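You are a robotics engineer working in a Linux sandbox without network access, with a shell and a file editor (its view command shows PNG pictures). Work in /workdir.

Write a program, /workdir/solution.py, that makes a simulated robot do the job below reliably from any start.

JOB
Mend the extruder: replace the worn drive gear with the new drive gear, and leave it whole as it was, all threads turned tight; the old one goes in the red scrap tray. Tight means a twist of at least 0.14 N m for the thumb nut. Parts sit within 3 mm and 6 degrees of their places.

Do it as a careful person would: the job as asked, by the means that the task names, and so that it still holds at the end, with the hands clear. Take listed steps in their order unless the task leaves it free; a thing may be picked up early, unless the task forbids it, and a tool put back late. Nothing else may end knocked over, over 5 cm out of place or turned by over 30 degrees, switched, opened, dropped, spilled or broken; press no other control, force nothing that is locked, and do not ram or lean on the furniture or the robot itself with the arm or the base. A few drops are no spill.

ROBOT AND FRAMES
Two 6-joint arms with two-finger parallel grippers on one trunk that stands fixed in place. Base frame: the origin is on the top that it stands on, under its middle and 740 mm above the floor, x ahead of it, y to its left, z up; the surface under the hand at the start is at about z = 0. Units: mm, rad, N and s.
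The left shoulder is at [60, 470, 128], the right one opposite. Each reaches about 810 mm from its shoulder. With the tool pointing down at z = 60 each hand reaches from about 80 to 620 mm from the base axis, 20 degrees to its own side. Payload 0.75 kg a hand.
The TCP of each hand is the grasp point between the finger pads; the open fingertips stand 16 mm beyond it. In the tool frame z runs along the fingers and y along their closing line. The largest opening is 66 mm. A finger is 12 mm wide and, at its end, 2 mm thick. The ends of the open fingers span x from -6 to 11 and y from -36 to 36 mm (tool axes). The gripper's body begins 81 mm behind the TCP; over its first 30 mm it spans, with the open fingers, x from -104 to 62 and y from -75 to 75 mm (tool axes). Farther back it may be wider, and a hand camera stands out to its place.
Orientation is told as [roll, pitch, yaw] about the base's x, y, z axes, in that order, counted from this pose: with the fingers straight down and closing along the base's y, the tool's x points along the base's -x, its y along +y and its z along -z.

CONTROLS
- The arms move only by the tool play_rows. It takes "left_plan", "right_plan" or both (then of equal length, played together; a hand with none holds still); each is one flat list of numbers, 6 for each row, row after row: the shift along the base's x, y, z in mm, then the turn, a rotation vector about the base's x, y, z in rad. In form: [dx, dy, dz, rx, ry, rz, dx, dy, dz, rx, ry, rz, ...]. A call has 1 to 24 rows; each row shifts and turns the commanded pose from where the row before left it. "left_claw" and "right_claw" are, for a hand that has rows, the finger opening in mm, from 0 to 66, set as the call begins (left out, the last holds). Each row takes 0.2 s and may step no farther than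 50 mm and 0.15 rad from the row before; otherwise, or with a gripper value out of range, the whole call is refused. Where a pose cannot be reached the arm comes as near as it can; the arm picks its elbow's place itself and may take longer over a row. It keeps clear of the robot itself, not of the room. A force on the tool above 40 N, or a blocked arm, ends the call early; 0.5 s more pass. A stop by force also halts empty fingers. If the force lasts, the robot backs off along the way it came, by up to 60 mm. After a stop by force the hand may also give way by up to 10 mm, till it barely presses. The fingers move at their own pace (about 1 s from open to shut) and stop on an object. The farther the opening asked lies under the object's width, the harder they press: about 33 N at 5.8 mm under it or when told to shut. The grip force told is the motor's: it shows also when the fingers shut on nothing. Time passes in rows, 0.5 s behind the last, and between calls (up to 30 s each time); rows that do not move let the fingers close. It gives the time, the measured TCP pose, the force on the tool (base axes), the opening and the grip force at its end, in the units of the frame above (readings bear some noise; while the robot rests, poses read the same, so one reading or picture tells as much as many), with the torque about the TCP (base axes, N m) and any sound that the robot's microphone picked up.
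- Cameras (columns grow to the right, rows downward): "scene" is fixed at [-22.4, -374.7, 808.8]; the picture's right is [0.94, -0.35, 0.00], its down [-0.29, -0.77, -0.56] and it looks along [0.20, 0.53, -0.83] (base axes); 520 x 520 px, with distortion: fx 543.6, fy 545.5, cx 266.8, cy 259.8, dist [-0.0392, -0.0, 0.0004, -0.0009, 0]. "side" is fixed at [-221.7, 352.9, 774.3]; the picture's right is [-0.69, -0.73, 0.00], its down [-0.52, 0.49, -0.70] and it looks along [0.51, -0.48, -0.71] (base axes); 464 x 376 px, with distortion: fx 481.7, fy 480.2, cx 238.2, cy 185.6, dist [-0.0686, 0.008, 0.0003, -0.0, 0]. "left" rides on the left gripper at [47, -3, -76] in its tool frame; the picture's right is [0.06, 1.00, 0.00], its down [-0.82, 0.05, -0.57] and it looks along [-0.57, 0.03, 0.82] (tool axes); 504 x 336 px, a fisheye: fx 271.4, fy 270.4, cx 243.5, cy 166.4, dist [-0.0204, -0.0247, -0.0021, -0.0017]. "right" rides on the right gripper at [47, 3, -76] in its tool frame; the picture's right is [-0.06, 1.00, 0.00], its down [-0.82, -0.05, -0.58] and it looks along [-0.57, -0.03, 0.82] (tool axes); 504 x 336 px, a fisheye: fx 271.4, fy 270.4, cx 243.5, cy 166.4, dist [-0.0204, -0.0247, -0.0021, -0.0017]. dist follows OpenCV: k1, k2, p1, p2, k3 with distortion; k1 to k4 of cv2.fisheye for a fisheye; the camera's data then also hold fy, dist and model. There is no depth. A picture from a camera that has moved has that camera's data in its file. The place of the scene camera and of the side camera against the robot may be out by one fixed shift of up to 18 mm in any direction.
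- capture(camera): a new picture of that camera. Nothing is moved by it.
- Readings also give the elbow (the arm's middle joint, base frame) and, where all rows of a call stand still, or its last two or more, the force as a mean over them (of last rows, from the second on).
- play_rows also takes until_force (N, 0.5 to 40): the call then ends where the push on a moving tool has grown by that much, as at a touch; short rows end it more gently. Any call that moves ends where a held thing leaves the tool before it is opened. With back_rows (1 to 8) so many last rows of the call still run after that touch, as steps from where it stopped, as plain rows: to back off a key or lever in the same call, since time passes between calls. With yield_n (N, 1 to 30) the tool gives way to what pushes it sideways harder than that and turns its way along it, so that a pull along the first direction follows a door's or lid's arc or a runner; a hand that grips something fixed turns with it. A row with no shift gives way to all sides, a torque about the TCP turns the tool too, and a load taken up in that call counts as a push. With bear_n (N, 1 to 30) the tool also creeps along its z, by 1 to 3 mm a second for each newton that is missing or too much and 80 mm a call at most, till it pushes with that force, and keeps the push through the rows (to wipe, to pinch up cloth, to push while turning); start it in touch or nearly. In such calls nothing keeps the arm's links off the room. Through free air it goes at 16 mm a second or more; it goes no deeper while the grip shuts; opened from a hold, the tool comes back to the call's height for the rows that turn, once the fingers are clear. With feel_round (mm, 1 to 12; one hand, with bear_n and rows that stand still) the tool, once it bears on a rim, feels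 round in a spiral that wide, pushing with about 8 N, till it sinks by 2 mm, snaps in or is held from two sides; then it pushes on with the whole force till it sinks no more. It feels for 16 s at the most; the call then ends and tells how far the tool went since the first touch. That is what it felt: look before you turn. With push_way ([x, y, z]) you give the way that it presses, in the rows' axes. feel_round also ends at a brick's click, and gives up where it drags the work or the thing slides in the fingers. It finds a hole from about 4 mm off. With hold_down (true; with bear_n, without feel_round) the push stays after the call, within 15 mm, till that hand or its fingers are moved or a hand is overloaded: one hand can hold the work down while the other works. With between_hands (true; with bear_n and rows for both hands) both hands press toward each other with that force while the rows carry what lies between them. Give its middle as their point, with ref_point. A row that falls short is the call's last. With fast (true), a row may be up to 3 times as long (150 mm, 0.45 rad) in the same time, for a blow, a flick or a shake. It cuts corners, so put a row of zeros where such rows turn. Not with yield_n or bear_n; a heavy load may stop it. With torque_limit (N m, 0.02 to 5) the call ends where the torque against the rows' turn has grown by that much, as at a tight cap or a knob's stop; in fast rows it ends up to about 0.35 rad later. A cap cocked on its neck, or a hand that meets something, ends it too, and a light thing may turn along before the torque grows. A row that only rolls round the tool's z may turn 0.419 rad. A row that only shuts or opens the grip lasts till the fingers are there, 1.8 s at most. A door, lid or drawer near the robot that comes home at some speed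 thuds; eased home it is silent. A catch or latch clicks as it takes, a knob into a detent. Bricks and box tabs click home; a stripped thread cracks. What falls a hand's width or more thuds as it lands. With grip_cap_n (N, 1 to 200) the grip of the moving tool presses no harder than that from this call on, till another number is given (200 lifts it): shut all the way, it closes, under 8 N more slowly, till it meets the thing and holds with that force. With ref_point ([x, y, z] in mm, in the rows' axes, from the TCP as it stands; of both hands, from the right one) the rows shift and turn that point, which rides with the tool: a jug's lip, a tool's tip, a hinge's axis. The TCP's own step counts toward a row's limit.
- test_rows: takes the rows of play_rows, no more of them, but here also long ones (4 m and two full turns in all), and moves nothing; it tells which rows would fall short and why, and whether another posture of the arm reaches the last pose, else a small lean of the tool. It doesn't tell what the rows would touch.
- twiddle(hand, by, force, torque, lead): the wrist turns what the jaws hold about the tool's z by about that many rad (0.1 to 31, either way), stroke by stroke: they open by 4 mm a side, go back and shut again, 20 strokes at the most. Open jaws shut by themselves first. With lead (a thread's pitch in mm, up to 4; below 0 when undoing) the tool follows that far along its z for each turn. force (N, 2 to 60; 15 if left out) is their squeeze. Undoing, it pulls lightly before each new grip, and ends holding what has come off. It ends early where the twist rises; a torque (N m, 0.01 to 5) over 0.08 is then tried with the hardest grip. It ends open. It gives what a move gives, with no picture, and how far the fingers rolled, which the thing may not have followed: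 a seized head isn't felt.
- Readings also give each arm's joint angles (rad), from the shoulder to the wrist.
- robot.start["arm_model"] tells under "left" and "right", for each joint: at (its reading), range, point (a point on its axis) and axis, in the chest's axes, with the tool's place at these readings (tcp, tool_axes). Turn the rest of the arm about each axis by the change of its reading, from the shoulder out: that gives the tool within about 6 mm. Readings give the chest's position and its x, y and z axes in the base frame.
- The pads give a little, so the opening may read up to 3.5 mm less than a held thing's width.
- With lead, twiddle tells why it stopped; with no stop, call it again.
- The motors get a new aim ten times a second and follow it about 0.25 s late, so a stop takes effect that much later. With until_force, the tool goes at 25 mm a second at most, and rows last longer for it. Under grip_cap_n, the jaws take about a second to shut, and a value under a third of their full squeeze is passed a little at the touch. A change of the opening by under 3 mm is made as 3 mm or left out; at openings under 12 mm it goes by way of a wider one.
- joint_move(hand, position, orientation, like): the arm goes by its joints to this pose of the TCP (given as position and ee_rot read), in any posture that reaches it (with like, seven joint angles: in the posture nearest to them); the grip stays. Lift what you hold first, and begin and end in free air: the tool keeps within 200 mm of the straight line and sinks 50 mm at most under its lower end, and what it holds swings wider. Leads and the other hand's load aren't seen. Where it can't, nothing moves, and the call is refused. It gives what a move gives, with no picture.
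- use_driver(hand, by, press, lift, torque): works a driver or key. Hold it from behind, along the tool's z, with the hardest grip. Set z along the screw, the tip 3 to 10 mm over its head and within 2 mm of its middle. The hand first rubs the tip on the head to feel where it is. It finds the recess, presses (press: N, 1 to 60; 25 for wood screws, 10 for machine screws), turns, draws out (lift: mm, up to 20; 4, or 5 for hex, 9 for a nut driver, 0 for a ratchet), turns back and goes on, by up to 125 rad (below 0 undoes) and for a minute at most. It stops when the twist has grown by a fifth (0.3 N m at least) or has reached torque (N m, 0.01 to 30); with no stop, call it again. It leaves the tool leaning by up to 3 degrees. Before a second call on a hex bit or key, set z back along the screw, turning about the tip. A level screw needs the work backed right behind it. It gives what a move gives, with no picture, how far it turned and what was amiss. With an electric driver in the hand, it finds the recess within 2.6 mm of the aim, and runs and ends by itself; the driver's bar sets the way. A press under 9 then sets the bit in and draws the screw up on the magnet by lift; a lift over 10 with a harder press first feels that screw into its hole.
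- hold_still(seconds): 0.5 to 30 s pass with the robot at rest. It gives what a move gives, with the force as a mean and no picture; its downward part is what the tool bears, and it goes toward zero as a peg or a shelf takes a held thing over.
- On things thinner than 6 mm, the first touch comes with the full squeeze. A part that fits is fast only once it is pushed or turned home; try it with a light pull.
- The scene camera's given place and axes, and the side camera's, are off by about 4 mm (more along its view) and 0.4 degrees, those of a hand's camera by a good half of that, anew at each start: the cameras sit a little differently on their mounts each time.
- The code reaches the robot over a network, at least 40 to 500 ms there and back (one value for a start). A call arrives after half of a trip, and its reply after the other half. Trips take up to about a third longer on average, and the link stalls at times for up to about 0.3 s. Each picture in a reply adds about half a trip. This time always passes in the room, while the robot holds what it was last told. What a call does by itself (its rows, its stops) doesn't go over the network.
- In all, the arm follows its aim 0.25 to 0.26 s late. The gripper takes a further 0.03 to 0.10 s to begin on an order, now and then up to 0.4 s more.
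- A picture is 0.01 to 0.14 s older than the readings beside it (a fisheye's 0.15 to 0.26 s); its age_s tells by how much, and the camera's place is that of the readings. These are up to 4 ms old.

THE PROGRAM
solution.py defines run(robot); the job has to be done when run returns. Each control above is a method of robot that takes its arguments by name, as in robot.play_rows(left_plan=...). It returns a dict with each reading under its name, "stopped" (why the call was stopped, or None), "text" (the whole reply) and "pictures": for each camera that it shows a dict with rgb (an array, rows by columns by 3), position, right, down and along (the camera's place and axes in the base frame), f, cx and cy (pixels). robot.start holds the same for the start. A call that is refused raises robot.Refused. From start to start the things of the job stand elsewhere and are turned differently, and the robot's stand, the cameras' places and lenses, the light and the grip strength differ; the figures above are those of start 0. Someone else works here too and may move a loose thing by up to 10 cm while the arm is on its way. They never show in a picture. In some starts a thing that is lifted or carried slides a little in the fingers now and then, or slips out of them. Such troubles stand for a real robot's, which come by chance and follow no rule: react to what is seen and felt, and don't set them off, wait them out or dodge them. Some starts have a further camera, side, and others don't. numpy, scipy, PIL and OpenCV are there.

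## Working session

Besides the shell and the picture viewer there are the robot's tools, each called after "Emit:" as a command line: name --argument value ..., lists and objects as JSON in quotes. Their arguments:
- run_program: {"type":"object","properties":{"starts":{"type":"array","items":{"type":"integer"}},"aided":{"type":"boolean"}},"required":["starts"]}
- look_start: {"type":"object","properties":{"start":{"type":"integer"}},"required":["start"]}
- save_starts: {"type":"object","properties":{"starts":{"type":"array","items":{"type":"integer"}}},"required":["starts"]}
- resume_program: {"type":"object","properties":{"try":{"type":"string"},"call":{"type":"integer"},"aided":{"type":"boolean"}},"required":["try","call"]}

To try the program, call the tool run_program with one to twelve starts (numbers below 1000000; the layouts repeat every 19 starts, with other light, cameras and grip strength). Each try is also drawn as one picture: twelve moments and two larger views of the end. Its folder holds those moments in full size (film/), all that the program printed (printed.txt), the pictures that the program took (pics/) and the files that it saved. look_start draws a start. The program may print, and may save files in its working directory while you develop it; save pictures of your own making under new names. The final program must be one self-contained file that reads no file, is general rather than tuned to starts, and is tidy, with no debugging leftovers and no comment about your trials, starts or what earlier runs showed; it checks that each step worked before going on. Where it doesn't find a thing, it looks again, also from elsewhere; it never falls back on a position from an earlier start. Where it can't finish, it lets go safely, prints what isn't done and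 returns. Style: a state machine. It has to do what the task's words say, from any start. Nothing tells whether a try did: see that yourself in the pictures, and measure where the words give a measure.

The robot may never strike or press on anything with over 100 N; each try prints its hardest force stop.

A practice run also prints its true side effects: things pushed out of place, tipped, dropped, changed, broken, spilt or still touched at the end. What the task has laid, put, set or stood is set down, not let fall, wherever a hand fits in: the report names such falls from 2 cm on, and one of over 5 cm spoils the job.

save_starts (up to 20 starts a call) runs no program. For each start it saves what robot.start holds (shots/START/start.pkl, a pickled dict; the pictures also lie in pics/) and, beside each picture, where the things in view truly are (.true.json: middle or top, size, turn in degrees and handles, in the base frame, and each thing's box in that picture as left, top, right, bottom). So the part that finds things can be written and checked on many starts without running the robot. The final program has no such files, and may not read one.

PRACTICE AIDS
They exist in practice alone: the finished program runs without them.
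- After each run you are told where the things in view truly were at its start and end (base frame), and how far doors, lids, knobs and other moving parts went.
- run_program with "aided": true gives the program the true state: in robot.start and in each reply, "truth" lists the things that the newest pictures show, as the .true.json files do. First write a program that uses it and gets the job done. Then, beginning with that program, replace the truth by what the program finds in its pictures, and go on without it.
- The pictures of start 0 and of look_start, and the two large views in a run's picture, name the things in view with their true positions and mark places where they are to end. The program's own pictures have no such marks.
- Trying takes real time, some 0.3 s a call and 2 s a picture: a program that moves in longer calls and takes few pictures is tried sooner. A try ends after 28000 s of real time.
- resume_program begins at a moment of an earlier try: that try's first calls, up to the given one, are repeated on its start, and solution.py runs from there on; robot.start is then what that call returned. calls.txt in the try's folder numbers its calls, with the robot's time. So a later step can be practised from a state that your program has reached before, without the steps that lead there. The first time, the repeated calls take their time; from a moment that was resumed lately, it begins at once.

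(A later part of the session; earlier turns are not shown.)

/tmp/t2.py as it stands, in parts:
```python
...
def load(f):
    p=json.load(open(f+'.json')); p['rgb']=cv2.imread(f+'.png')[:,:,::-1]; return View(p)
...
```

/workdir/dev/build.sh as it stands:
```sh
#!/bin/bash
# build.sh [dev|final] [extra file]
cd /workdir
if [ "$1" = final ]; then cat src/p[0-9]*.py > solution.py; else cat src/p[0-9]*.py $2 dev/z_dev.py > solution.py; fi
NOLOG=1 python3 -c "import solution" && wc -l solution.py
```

View /workdir/runs/037_start205/film.png

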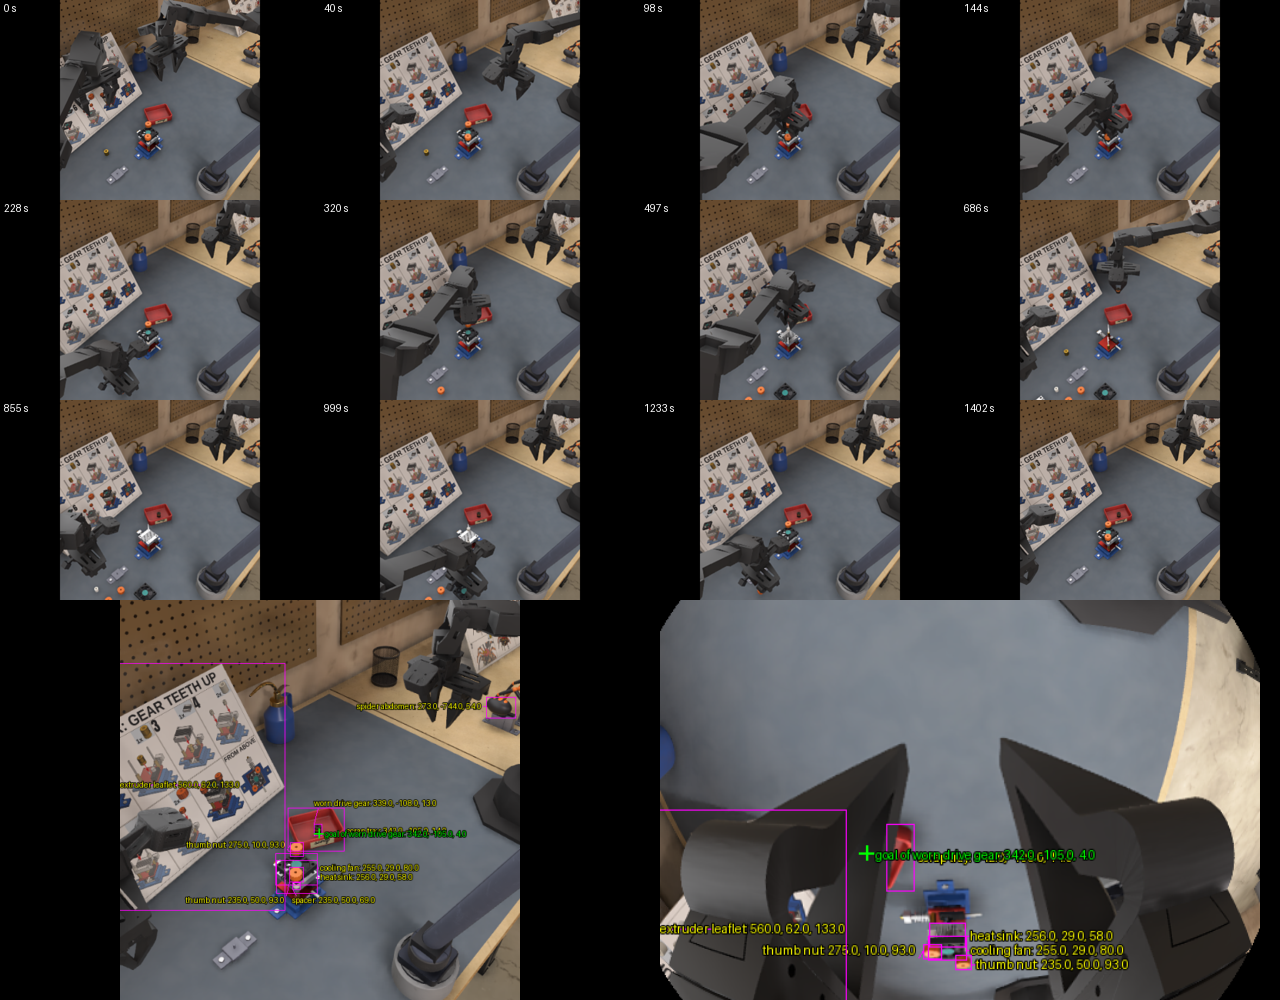

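```bash
cd /workdir; ls runs/037_start205/pics | head -5; for s in $(seq 200 211); do echo -n "$s: "; ls runs/037_start$s/pics | grep -c png; done | tr '\n' ' '; cat dev/mont.py | head -30; cat dev/pics.py | head -30
```

```text
000_left.json
000_left.png
000_right.json
000_right.png
000_scene.json
200: 182 201: 164 202: 145 203: 150 204: 149 205: 149 206: 149 207: 143 208: 149 209: 157 210: 149 211: 143 import sys,pickle,numpy as np
from PIL import Image,ImageDraw
def load(f):
    if f.endswith('.pkl'): return Image.fromarray(np.asarray(pickle.load(open(f,'rb'))['rgb']).astype('uint8'))
    return Image.open(f).convert('RGB')
def mont(files,out,cols=3,scale=1,crop=None,rot=True):
    ims=[]
    for f in files:
        im=load(f)
        if crop: im=im.crop(crop)
        if rot and load(f).size==(504,336): im=im.rotate(180)
        im=im.resize((int(im.width*scale),int(im.height*scale)),Image.BICUBIC)
        ImageDraw.Draw(im).text((3,3),f.split('/')[-1],fill=(255,255,0))
        ims.append(im)
    w=max(i.width for i in ims);h=max(i.height for i in ims)
    W=Image.new('RGB',(w*min(cols,len(ims)),h*((len(ims)+cols-1)//cols)))
    for j,im in enumerate(ims): W.paste(im,(w*(j%cols),h*(j//cols)))
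    W.save(out)
if __name__=='__main__':
    import argparse
    a=argparse.ArgumentParser(); a.add_argument('f',nargs='+'); a.add_argument('-c',type=int,default=3); a.add_argument('-s',type=float,default=1); a.add_argument('-k',default=None); a.add_argument('-o',default='/tmp/v.png')
    a=a.parse_args(); mont(a.f,a.o,a.c,a.s,tuple(map(int,a.k.split(','))) if a.k else None)
"""pics.py run:call ... : whole pictures (turned), cropped to the middle"""
import sys,glob,cv2,numpy as np,os
ims=[];S=float(os.environ.get('S',1))
for a in sys.argv[1:]:
    r,c=a.split(':'); fs=sorted(glob.glob('/workdir/runs/%s/pics/*.png'%r),key=lambda f:int(os.path.basename(f).split('_')[0])); f=[f for f in fs if int(os.path.basename(f).split('_')[0])>=int(c)][0]
    im=cv2.imread(f)[:300,95:395][::-1,::-1]; im=cv2.resize(np.ascontiguousarray(im),None,fx=S,fy=S,interpolation=cv2.INTER_CUBIC); cv2.putText(im,r+' '+os.path.basename(f),(2,12),0,.4,(0,255,255),1); ims.append(im)
C=int(os.environ.get('C',4)); ims+=[0*ims[0]]*(-len(ims)%C); cv2.imwrite('/tmp/v.png',np.vstack([np.hstack(ims[i:i+C]) for i in range(0,len(ims),C)]))
```

View /workdir/runs/037_start200/film.png

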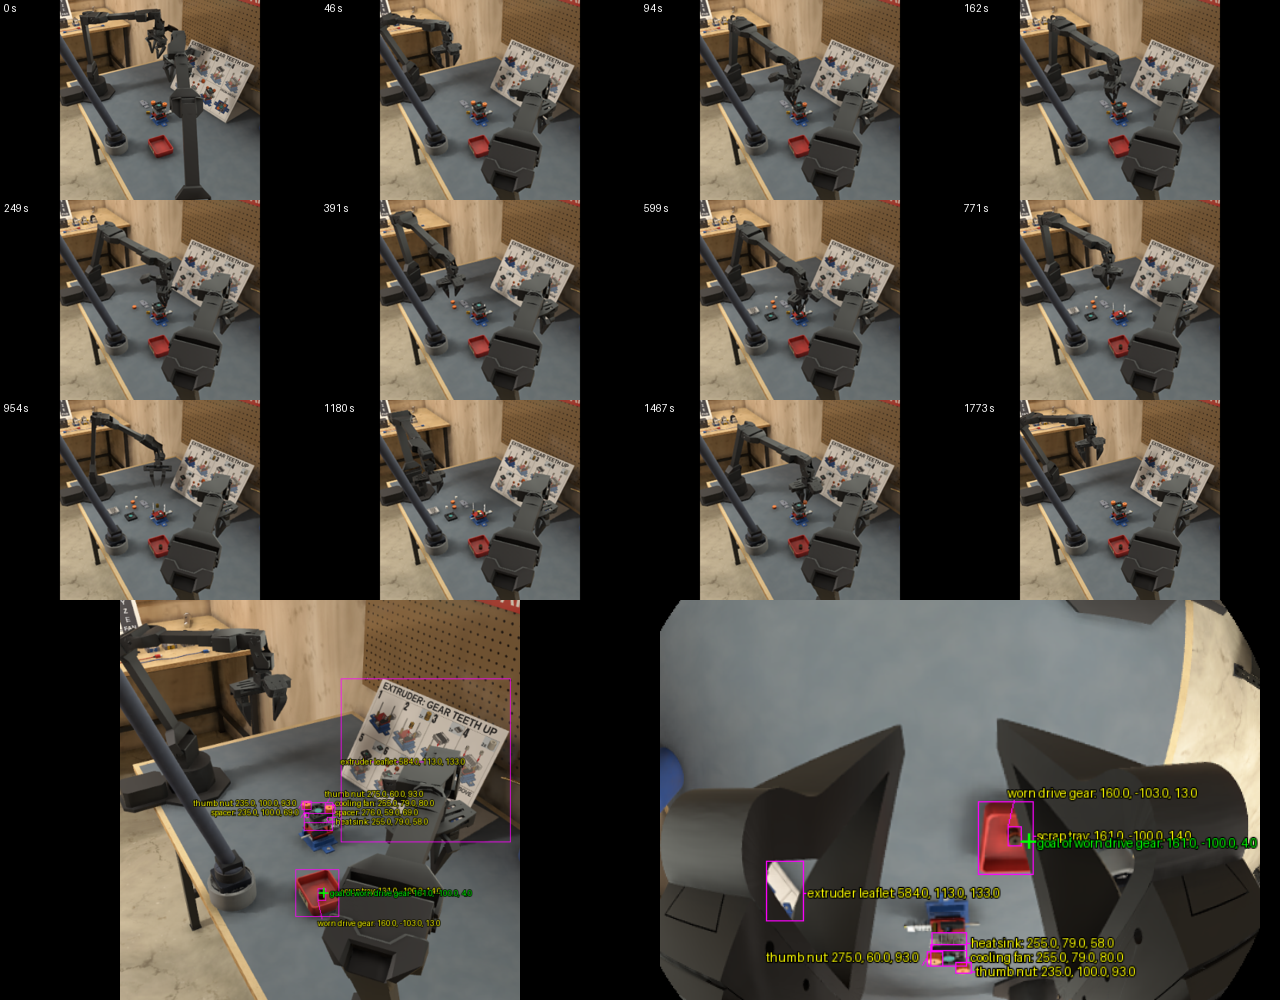

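```bash
cd /workdir; awk '$4=="capture" && $2>740 && $2<1230 {printf "%s(%d) ", $1,$2}' runs/037_start200/calls.txt; echo; ls runs/037_start200/pics | grep png | sort -n | sed -n '1,10p;85,130p' | tr '\n' ' '; cat runs/037_start200/pics/$(ls runs/037_start200/pics | grep json | sort -n | sed -n 100p) | head -c 700
```

```text
527(779) 530(783) 546(808) 549(812) 552(816) 561(827) 565(838) 568(842) 581(859) 584(863) 587(867) 598(878) 602(891) 605(895) 620(923) 623(927) 626(931) 635(954) 638(958) 641(962) 651(974) 655(1011) 658(1015) 675(1052) 678(1055) 681(1060) 691(1071) 696(1084) 699(1088) 717(1119) 720(1122) 723(1127) 734(1141) 737(1146) 741(1151) 744(1154) 760(1169) 764(1174) 767(1181) 770(1184) 773(1188) 783(1200) 786(1206) 789(1208) 
000_left.png 000_right.png 000_scene.png 000_side.png 005_left.png 011_right.png 012_scene.png 013_side.png 016_left.png 020_right.png 601_left.png 604_left.png 613_left.png 617_left.png 620_left.png 634_left.png 637_left.png 640_left.png 651_left.png 655_left.png 658_left.png 674_left.png 677_left.png 680_left.png 690_left.png 693_left.png 696_left.png 706_left.png 711_left.png 714_left.png 731_right.png 734_right.png 738_right.png 748_right.png 753_right.png 756_right.png 775_left.png 778_left.png 781_left.png 792_left.png 795_left.png 799_left.png 802_left.png 818_left.png 822_left.png 826_left.png 829_left.png 832_left.png 842_left.png 845_left.png 848_left.png 872_left.png 876_left.png 880_left.png 883_left.png 886_left.png {"position": [322.5, 210.5, 138.0], "right": [-0.9185, 0.3944, 0.0287], "down": [0.3927, 0.9183, -0.0503], "along": [-0.0462, -0.0349, -0.9983], "f": 271.4, "cx": 243.5, "cy": 166.4, "fy": 270.4, "dist": [-0.0204, -0.0247, -0.0021, -0.0017], "model": "fisheye", "age_s": 0.223}
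```

```bash
cd /workdir; ls runs/037_start200/pics | grep png | sort -n | sed -n '76,85p' | tr '\n' ' '; r=037_start200; C=5 S=0.85 python3 dev/pics.py $r:590 $r:601 $r:604 $r:617 $r:640 $r:651 $r:655 $r:658 $r:680 $r:696 $r:706 $r:714 $r:738 $r:756 $r:781 $r:792 $r:799 $r:802 $r:818 $r:822
```

```text
535_right.png 549_right.png 554_left.png 557_left.png 560_left.png 572_left.png 578_left.png 581_left.png 597_left.png 601_left.png 
```

View /tmp/v.png

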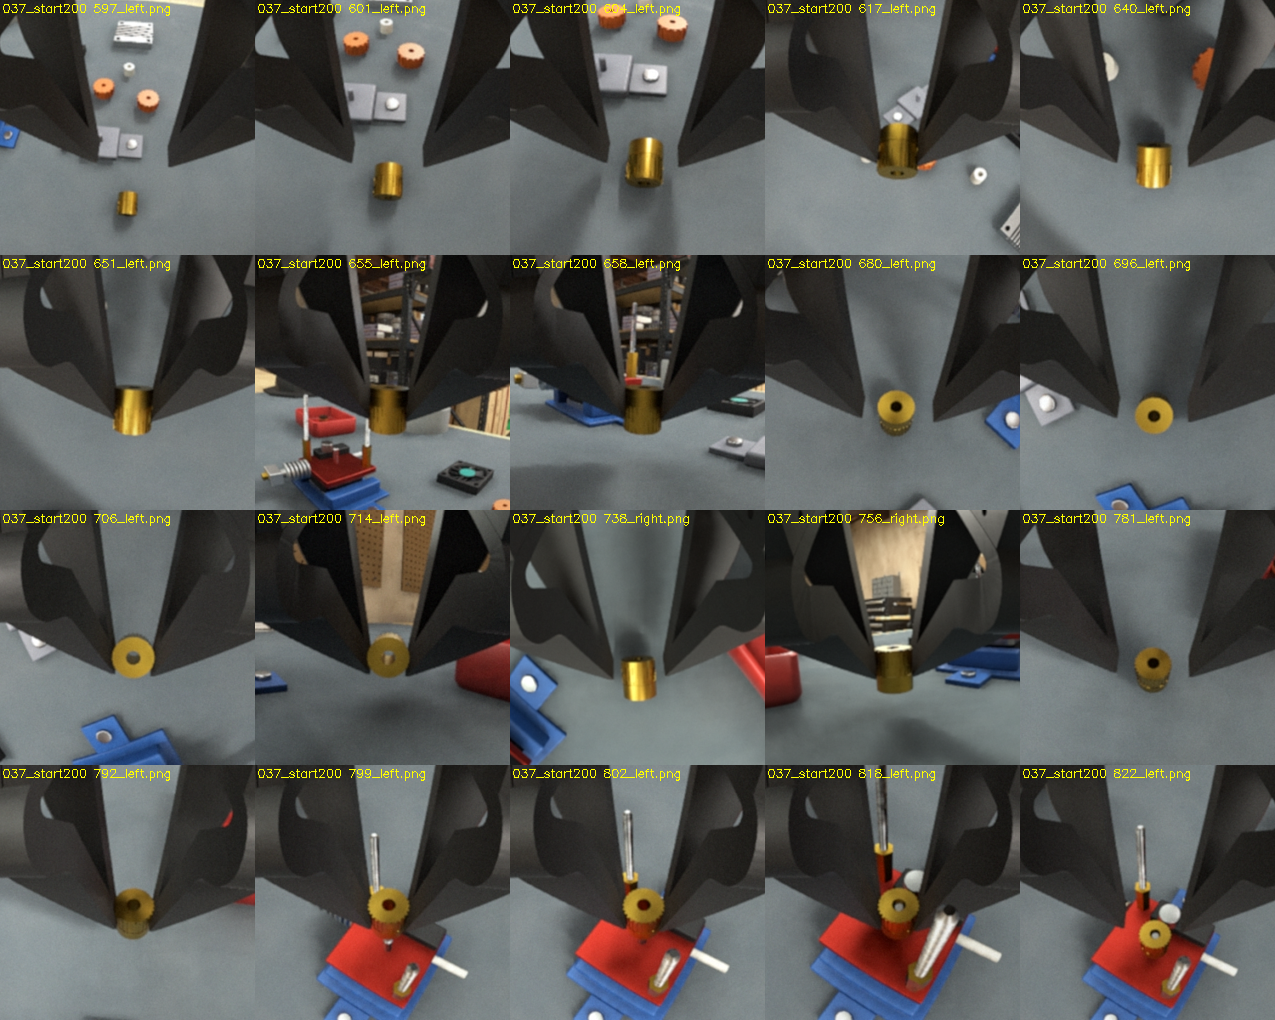

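```bash
cd /workdir; cat > dev/t_audit.py <<'EOF'
import sys,glob,json,os,cv2,numpy as np
def pics(r):
    out=[]
    for f in glob.glob('/workdir/runs/%s/pics/*.json'%r):
        b=os.path.basename(f)
        if 'true' in b or not ('left' in b or 'right' in b): continue
        d=json.load(open(f)); out.append((int(b.split('_')[0]),f[:-5]+'.png',np.array(d['position']),np.array(d['along'])))
    return sorted(out,key=lambda t:t[0])
if __name__=='__main__':
    ims=[]
    for a in sys.argv[1:]:
        r,x,y=a.split(':'); site=np.array([float(x),float(y)]); P=pics(r)
        low=[i for i,p in enumerate(P) if np.linalg.norm(p[2][:2]-site)<65 and p[2][2]<140]
        p=P[low[-1]+1]
        im=cv2.imread(p[1])[30:170,175:315][::-1,::-1]; im=cv2.resize(np.ascontiguousarray(im),None,fx=1.5,fy=1.5,interpolation=cv2.INTER_CUBIC)
        cv2.putText(im,r[-3:]+' '+os.path.basename(p[1]),(2,12),0,.4,(0,255,255),1); ims.append(im)
        calls=[l.split() for l in open('/workdir/runs/%s/calls.txt'%r)]
        print(r,len(P),'joint moves',[c[0] for c in calls if c[3]=='joint_move'])
    C=6; ims+=[0*ims[0]]*(-len(ims)%C); cv2.imwrite('/tmp/v.png',np.vstack([np.hstack(ims[i:i+C]) for i in range(0,len(ims),C)]))
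EOF
python3 dev/t_audit.py 037_start200:255:80 037_start201:255:-20 037_start202:205:-20 037_start203:155:-20 037_start204:255:80 037_start205:255:30 037_start206:255:-20 037_start207:255:80 037_start208:155:80 037_start209:155:-20 037_start210:255:30 037_start211:255:-20
```

```text
037_start200 178 joint moves ['1', '5', '631', '1079', '1188']
037_start201 160 joint moves ['1', '6', '834', '860', '1054']
037_start202 141 joint moves ['1', '6', '829', '945']
037_start203 146 joint moves ['1', '5', '532', '851', '1004']
037_start204 145 joint moves ['1', '5', '856', '978']
037_start205 145 joint moves ['1', '5', '864', '977']
037_start206 145 joint moves ['1', '6', '660', '706', '747', '867', '981']
037_start207 139 joint moves ['1', '5', '838', '953']
037_start208 145 joint moves ['1', '5', '547', '758', '871', '988']
037_start209 153 joint moves ['1', '5', '787', '914', '1068']
037_start210 145 joint moves ['1', '6', '863', '979']
037_start211 139 joint moves ['1', '5', '510', '833', '948']
```

View /tmp/v.png

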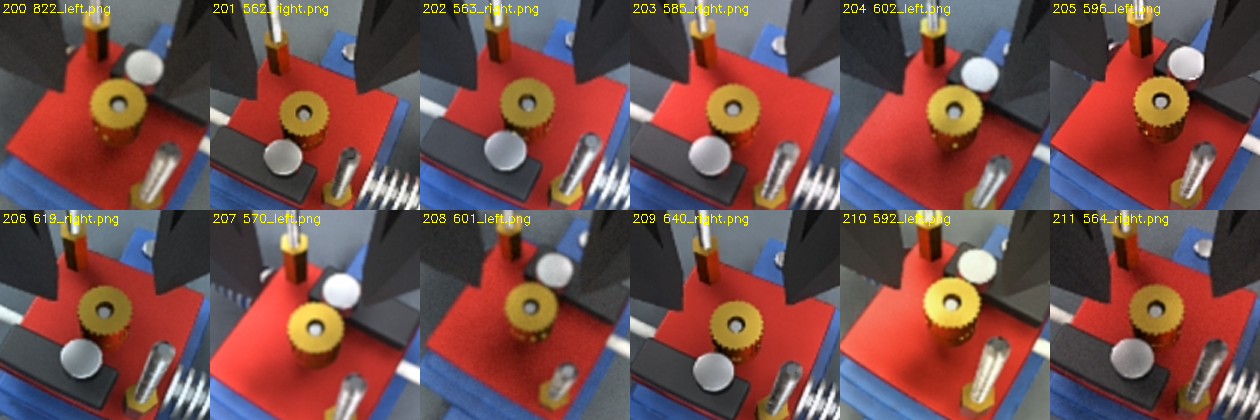

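```bash
cd /workdir; cat > dev/t_audit2.py <<'EOF'
import sys,glob,os,cv2,numpy as np
rows=[]
for a in sys.argv[1:]:
    r,c,lo,hi=(a.split(':')+['-3','3'])[:4] if a.count(':')==1 else a.split(':'); c=int(c)
    fs=sorted([f for f in glob.glob('/workdir/runs/%s/pics/*.png'%r) if not os.path.basename(f).startswith('000')],key=lambda f:int(os.path.basename(f).split('_')[0]))
    caps=[int(l.split()[0]) for l in open('/workdir/runs/%s/calls.txt'%r) if l.split()[3]=='capture']
    assert len(caps)==len(fs),(len(caps),len(fs))
    k=sum(x<c for x in caps); row=[]
    for i in range(k+int(lo),k+int(hi)):
        im=cv2.imread(fs[i])[:260,115:375][::-1,::-1]; im=cv2.resize(np.ascontiguousarray(im),None,fx=.8,fy=.8,interpolation=cv2.INTER_AREA)
        cv2.putText(im,'%s c%d %s'%(r[-3:],caps[i],os.path.basename(fs[i])[4]),(2,12),0,.4,(0,255,255),1); row.append(im)
    rows+=row
C=6; rows+=[0*rows[0]]*(-len(rows)%C); cv2.imwrite('/tmp/v.png',np.vstack([np.hstack(rows[i:i+C]) for i in range(0,len(rows),C)]))
EOF
p=037_start; python3 dev/t_audit2.py ${p}200:631 ${p}201:834 ${p}201:860 ${p}203:532 ${p}206:660; cp /tmp/v.png /tmp/v1.png;  python3 dev/t_audit2.py ${p}206:706 ${p}206:747 ${p}208:547 ${p}208:758 ${p}209:787 ${p}211:510
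```

```text
(no output)
```

View /tmp/v1.png

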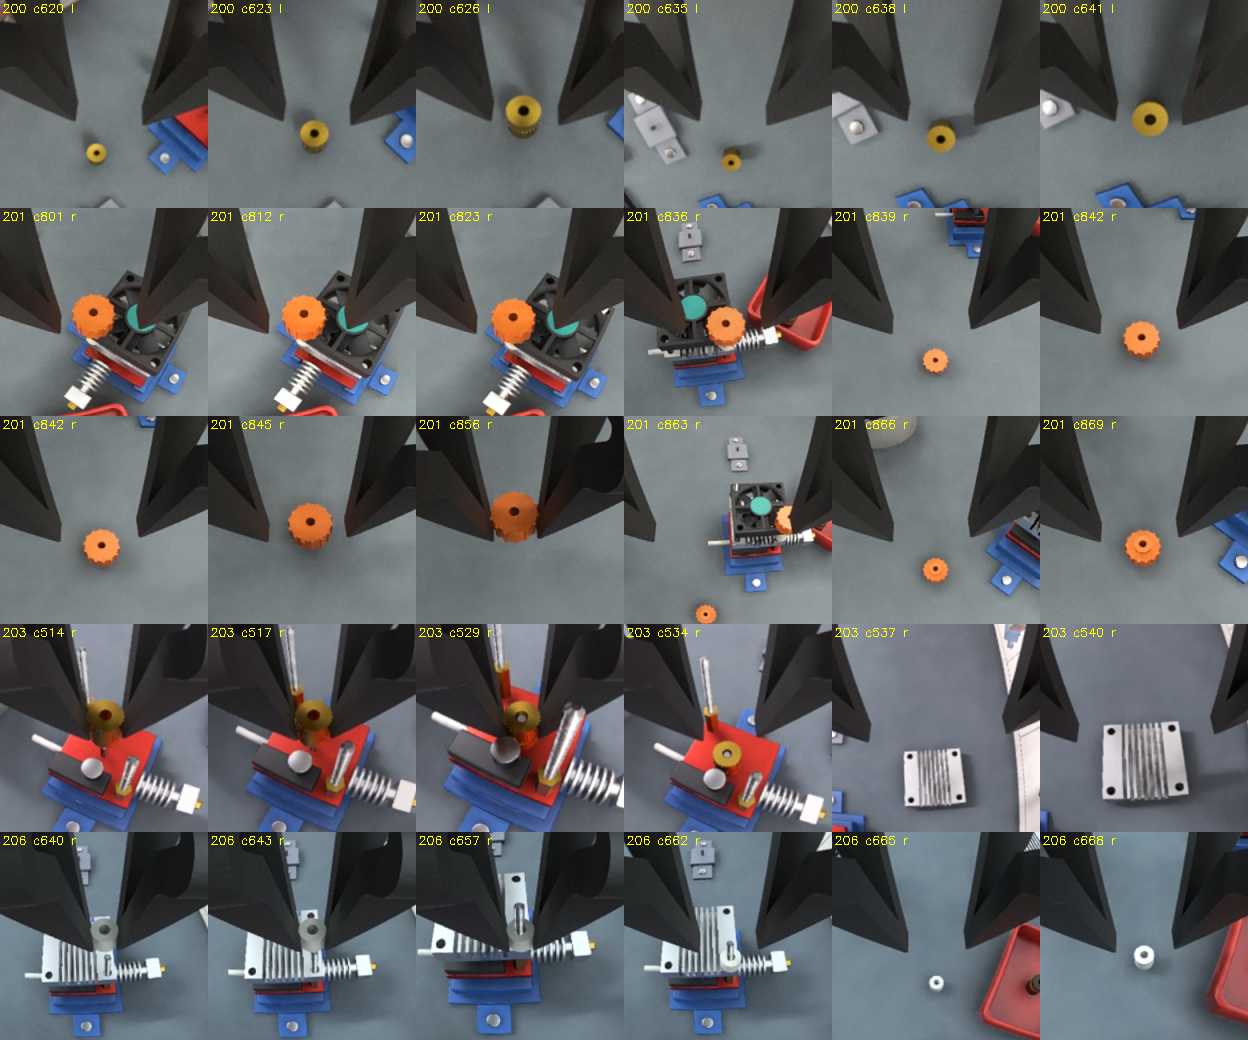

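View /tmp/v.png

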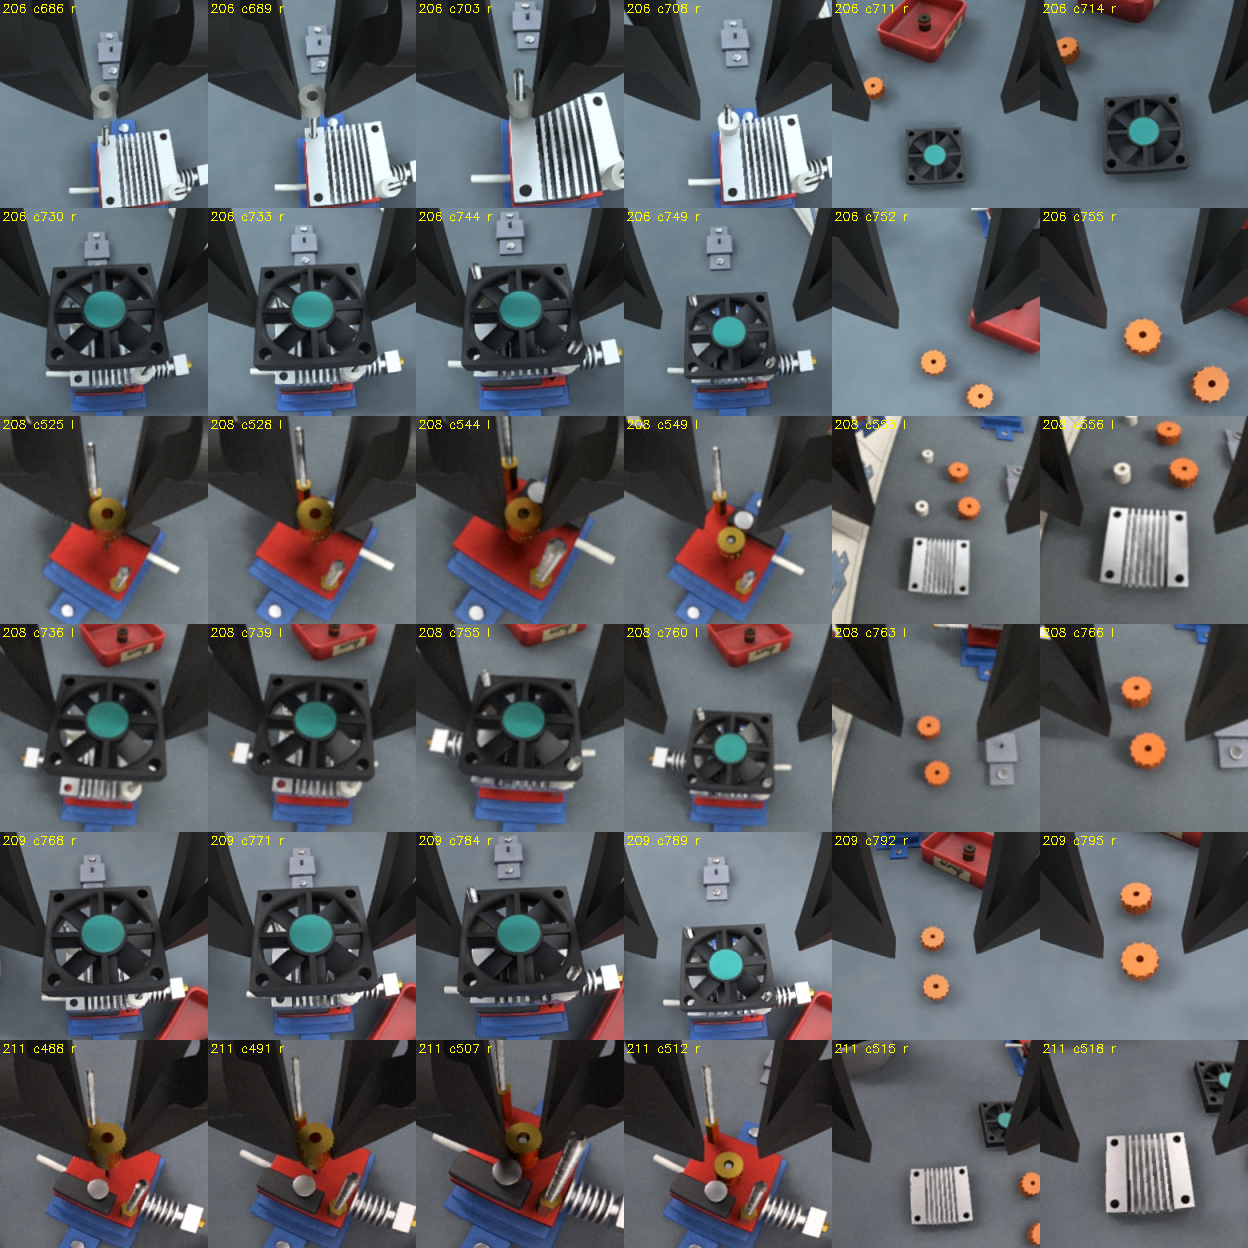

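```bash
cd /workdir; p=037_start; python3 dev/t_audit2.py ${p}201:1054:-14:-8 ${p}201:1054:-3:3 ${p}205:700:-3:3 ${p}203:1004:-9:3 ${p}209:1068:-3:3
```

```text
(no output)
```

View /tmp/v.png

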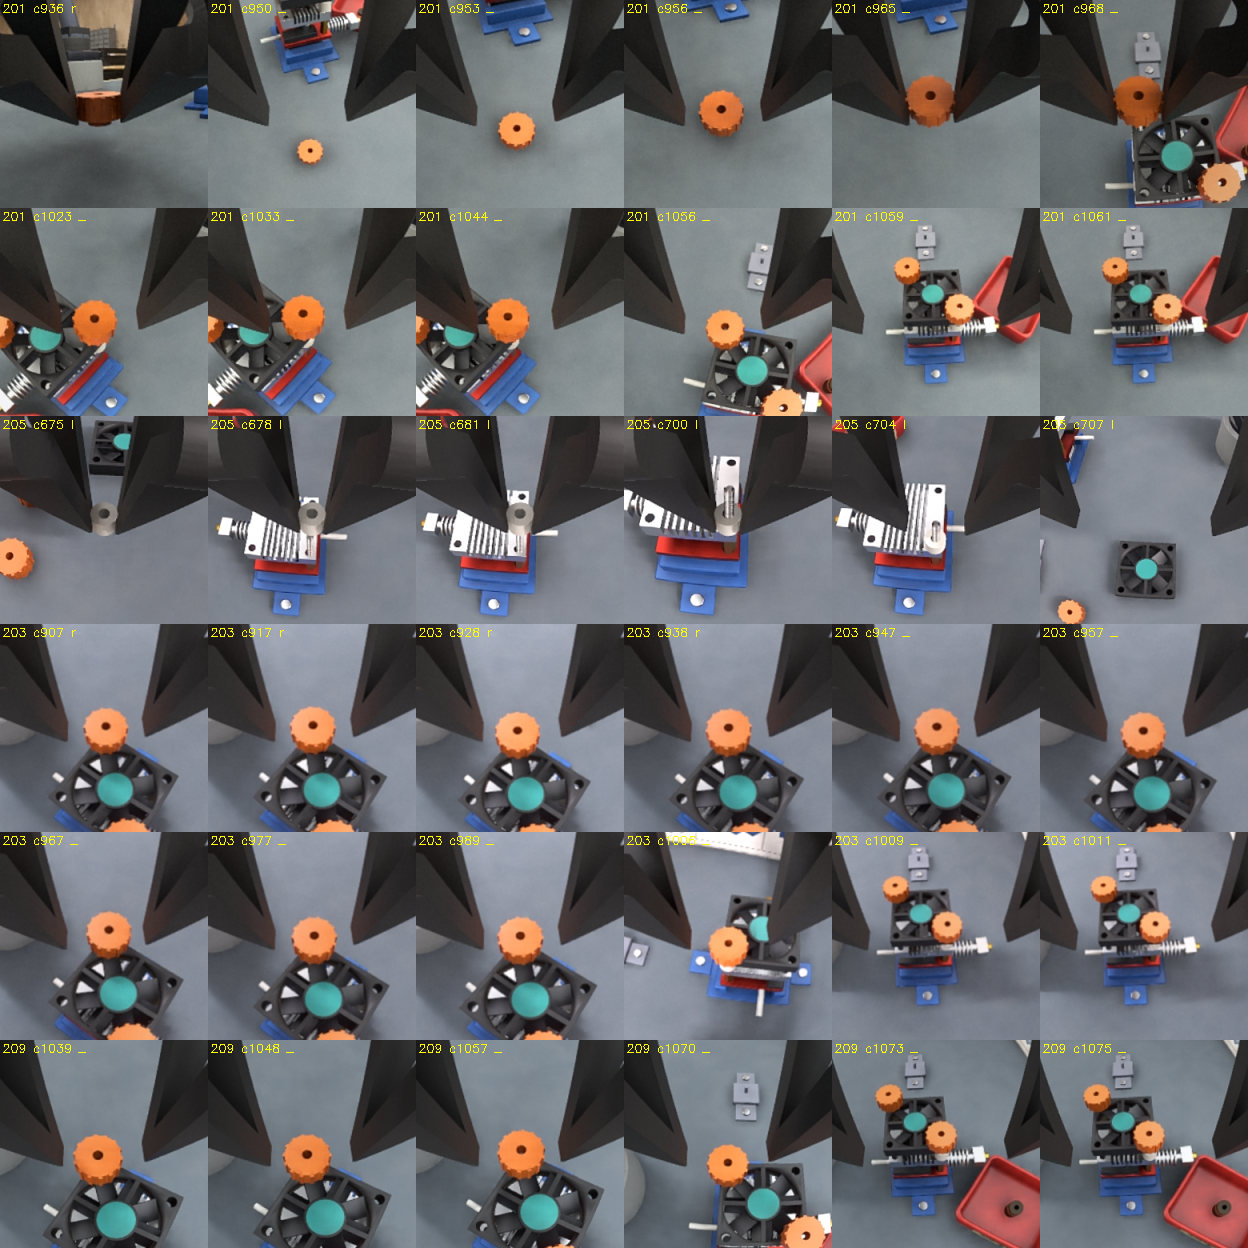

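```bash
cd /workdir; cp solution.py /tmp/final_037.py; p=037_start; python3 dev/t_audit2.py ${p}205:675:-6:0 ${p}205:707:3:9; dev/build.sh dev
```

```text
2272 solution.py
```

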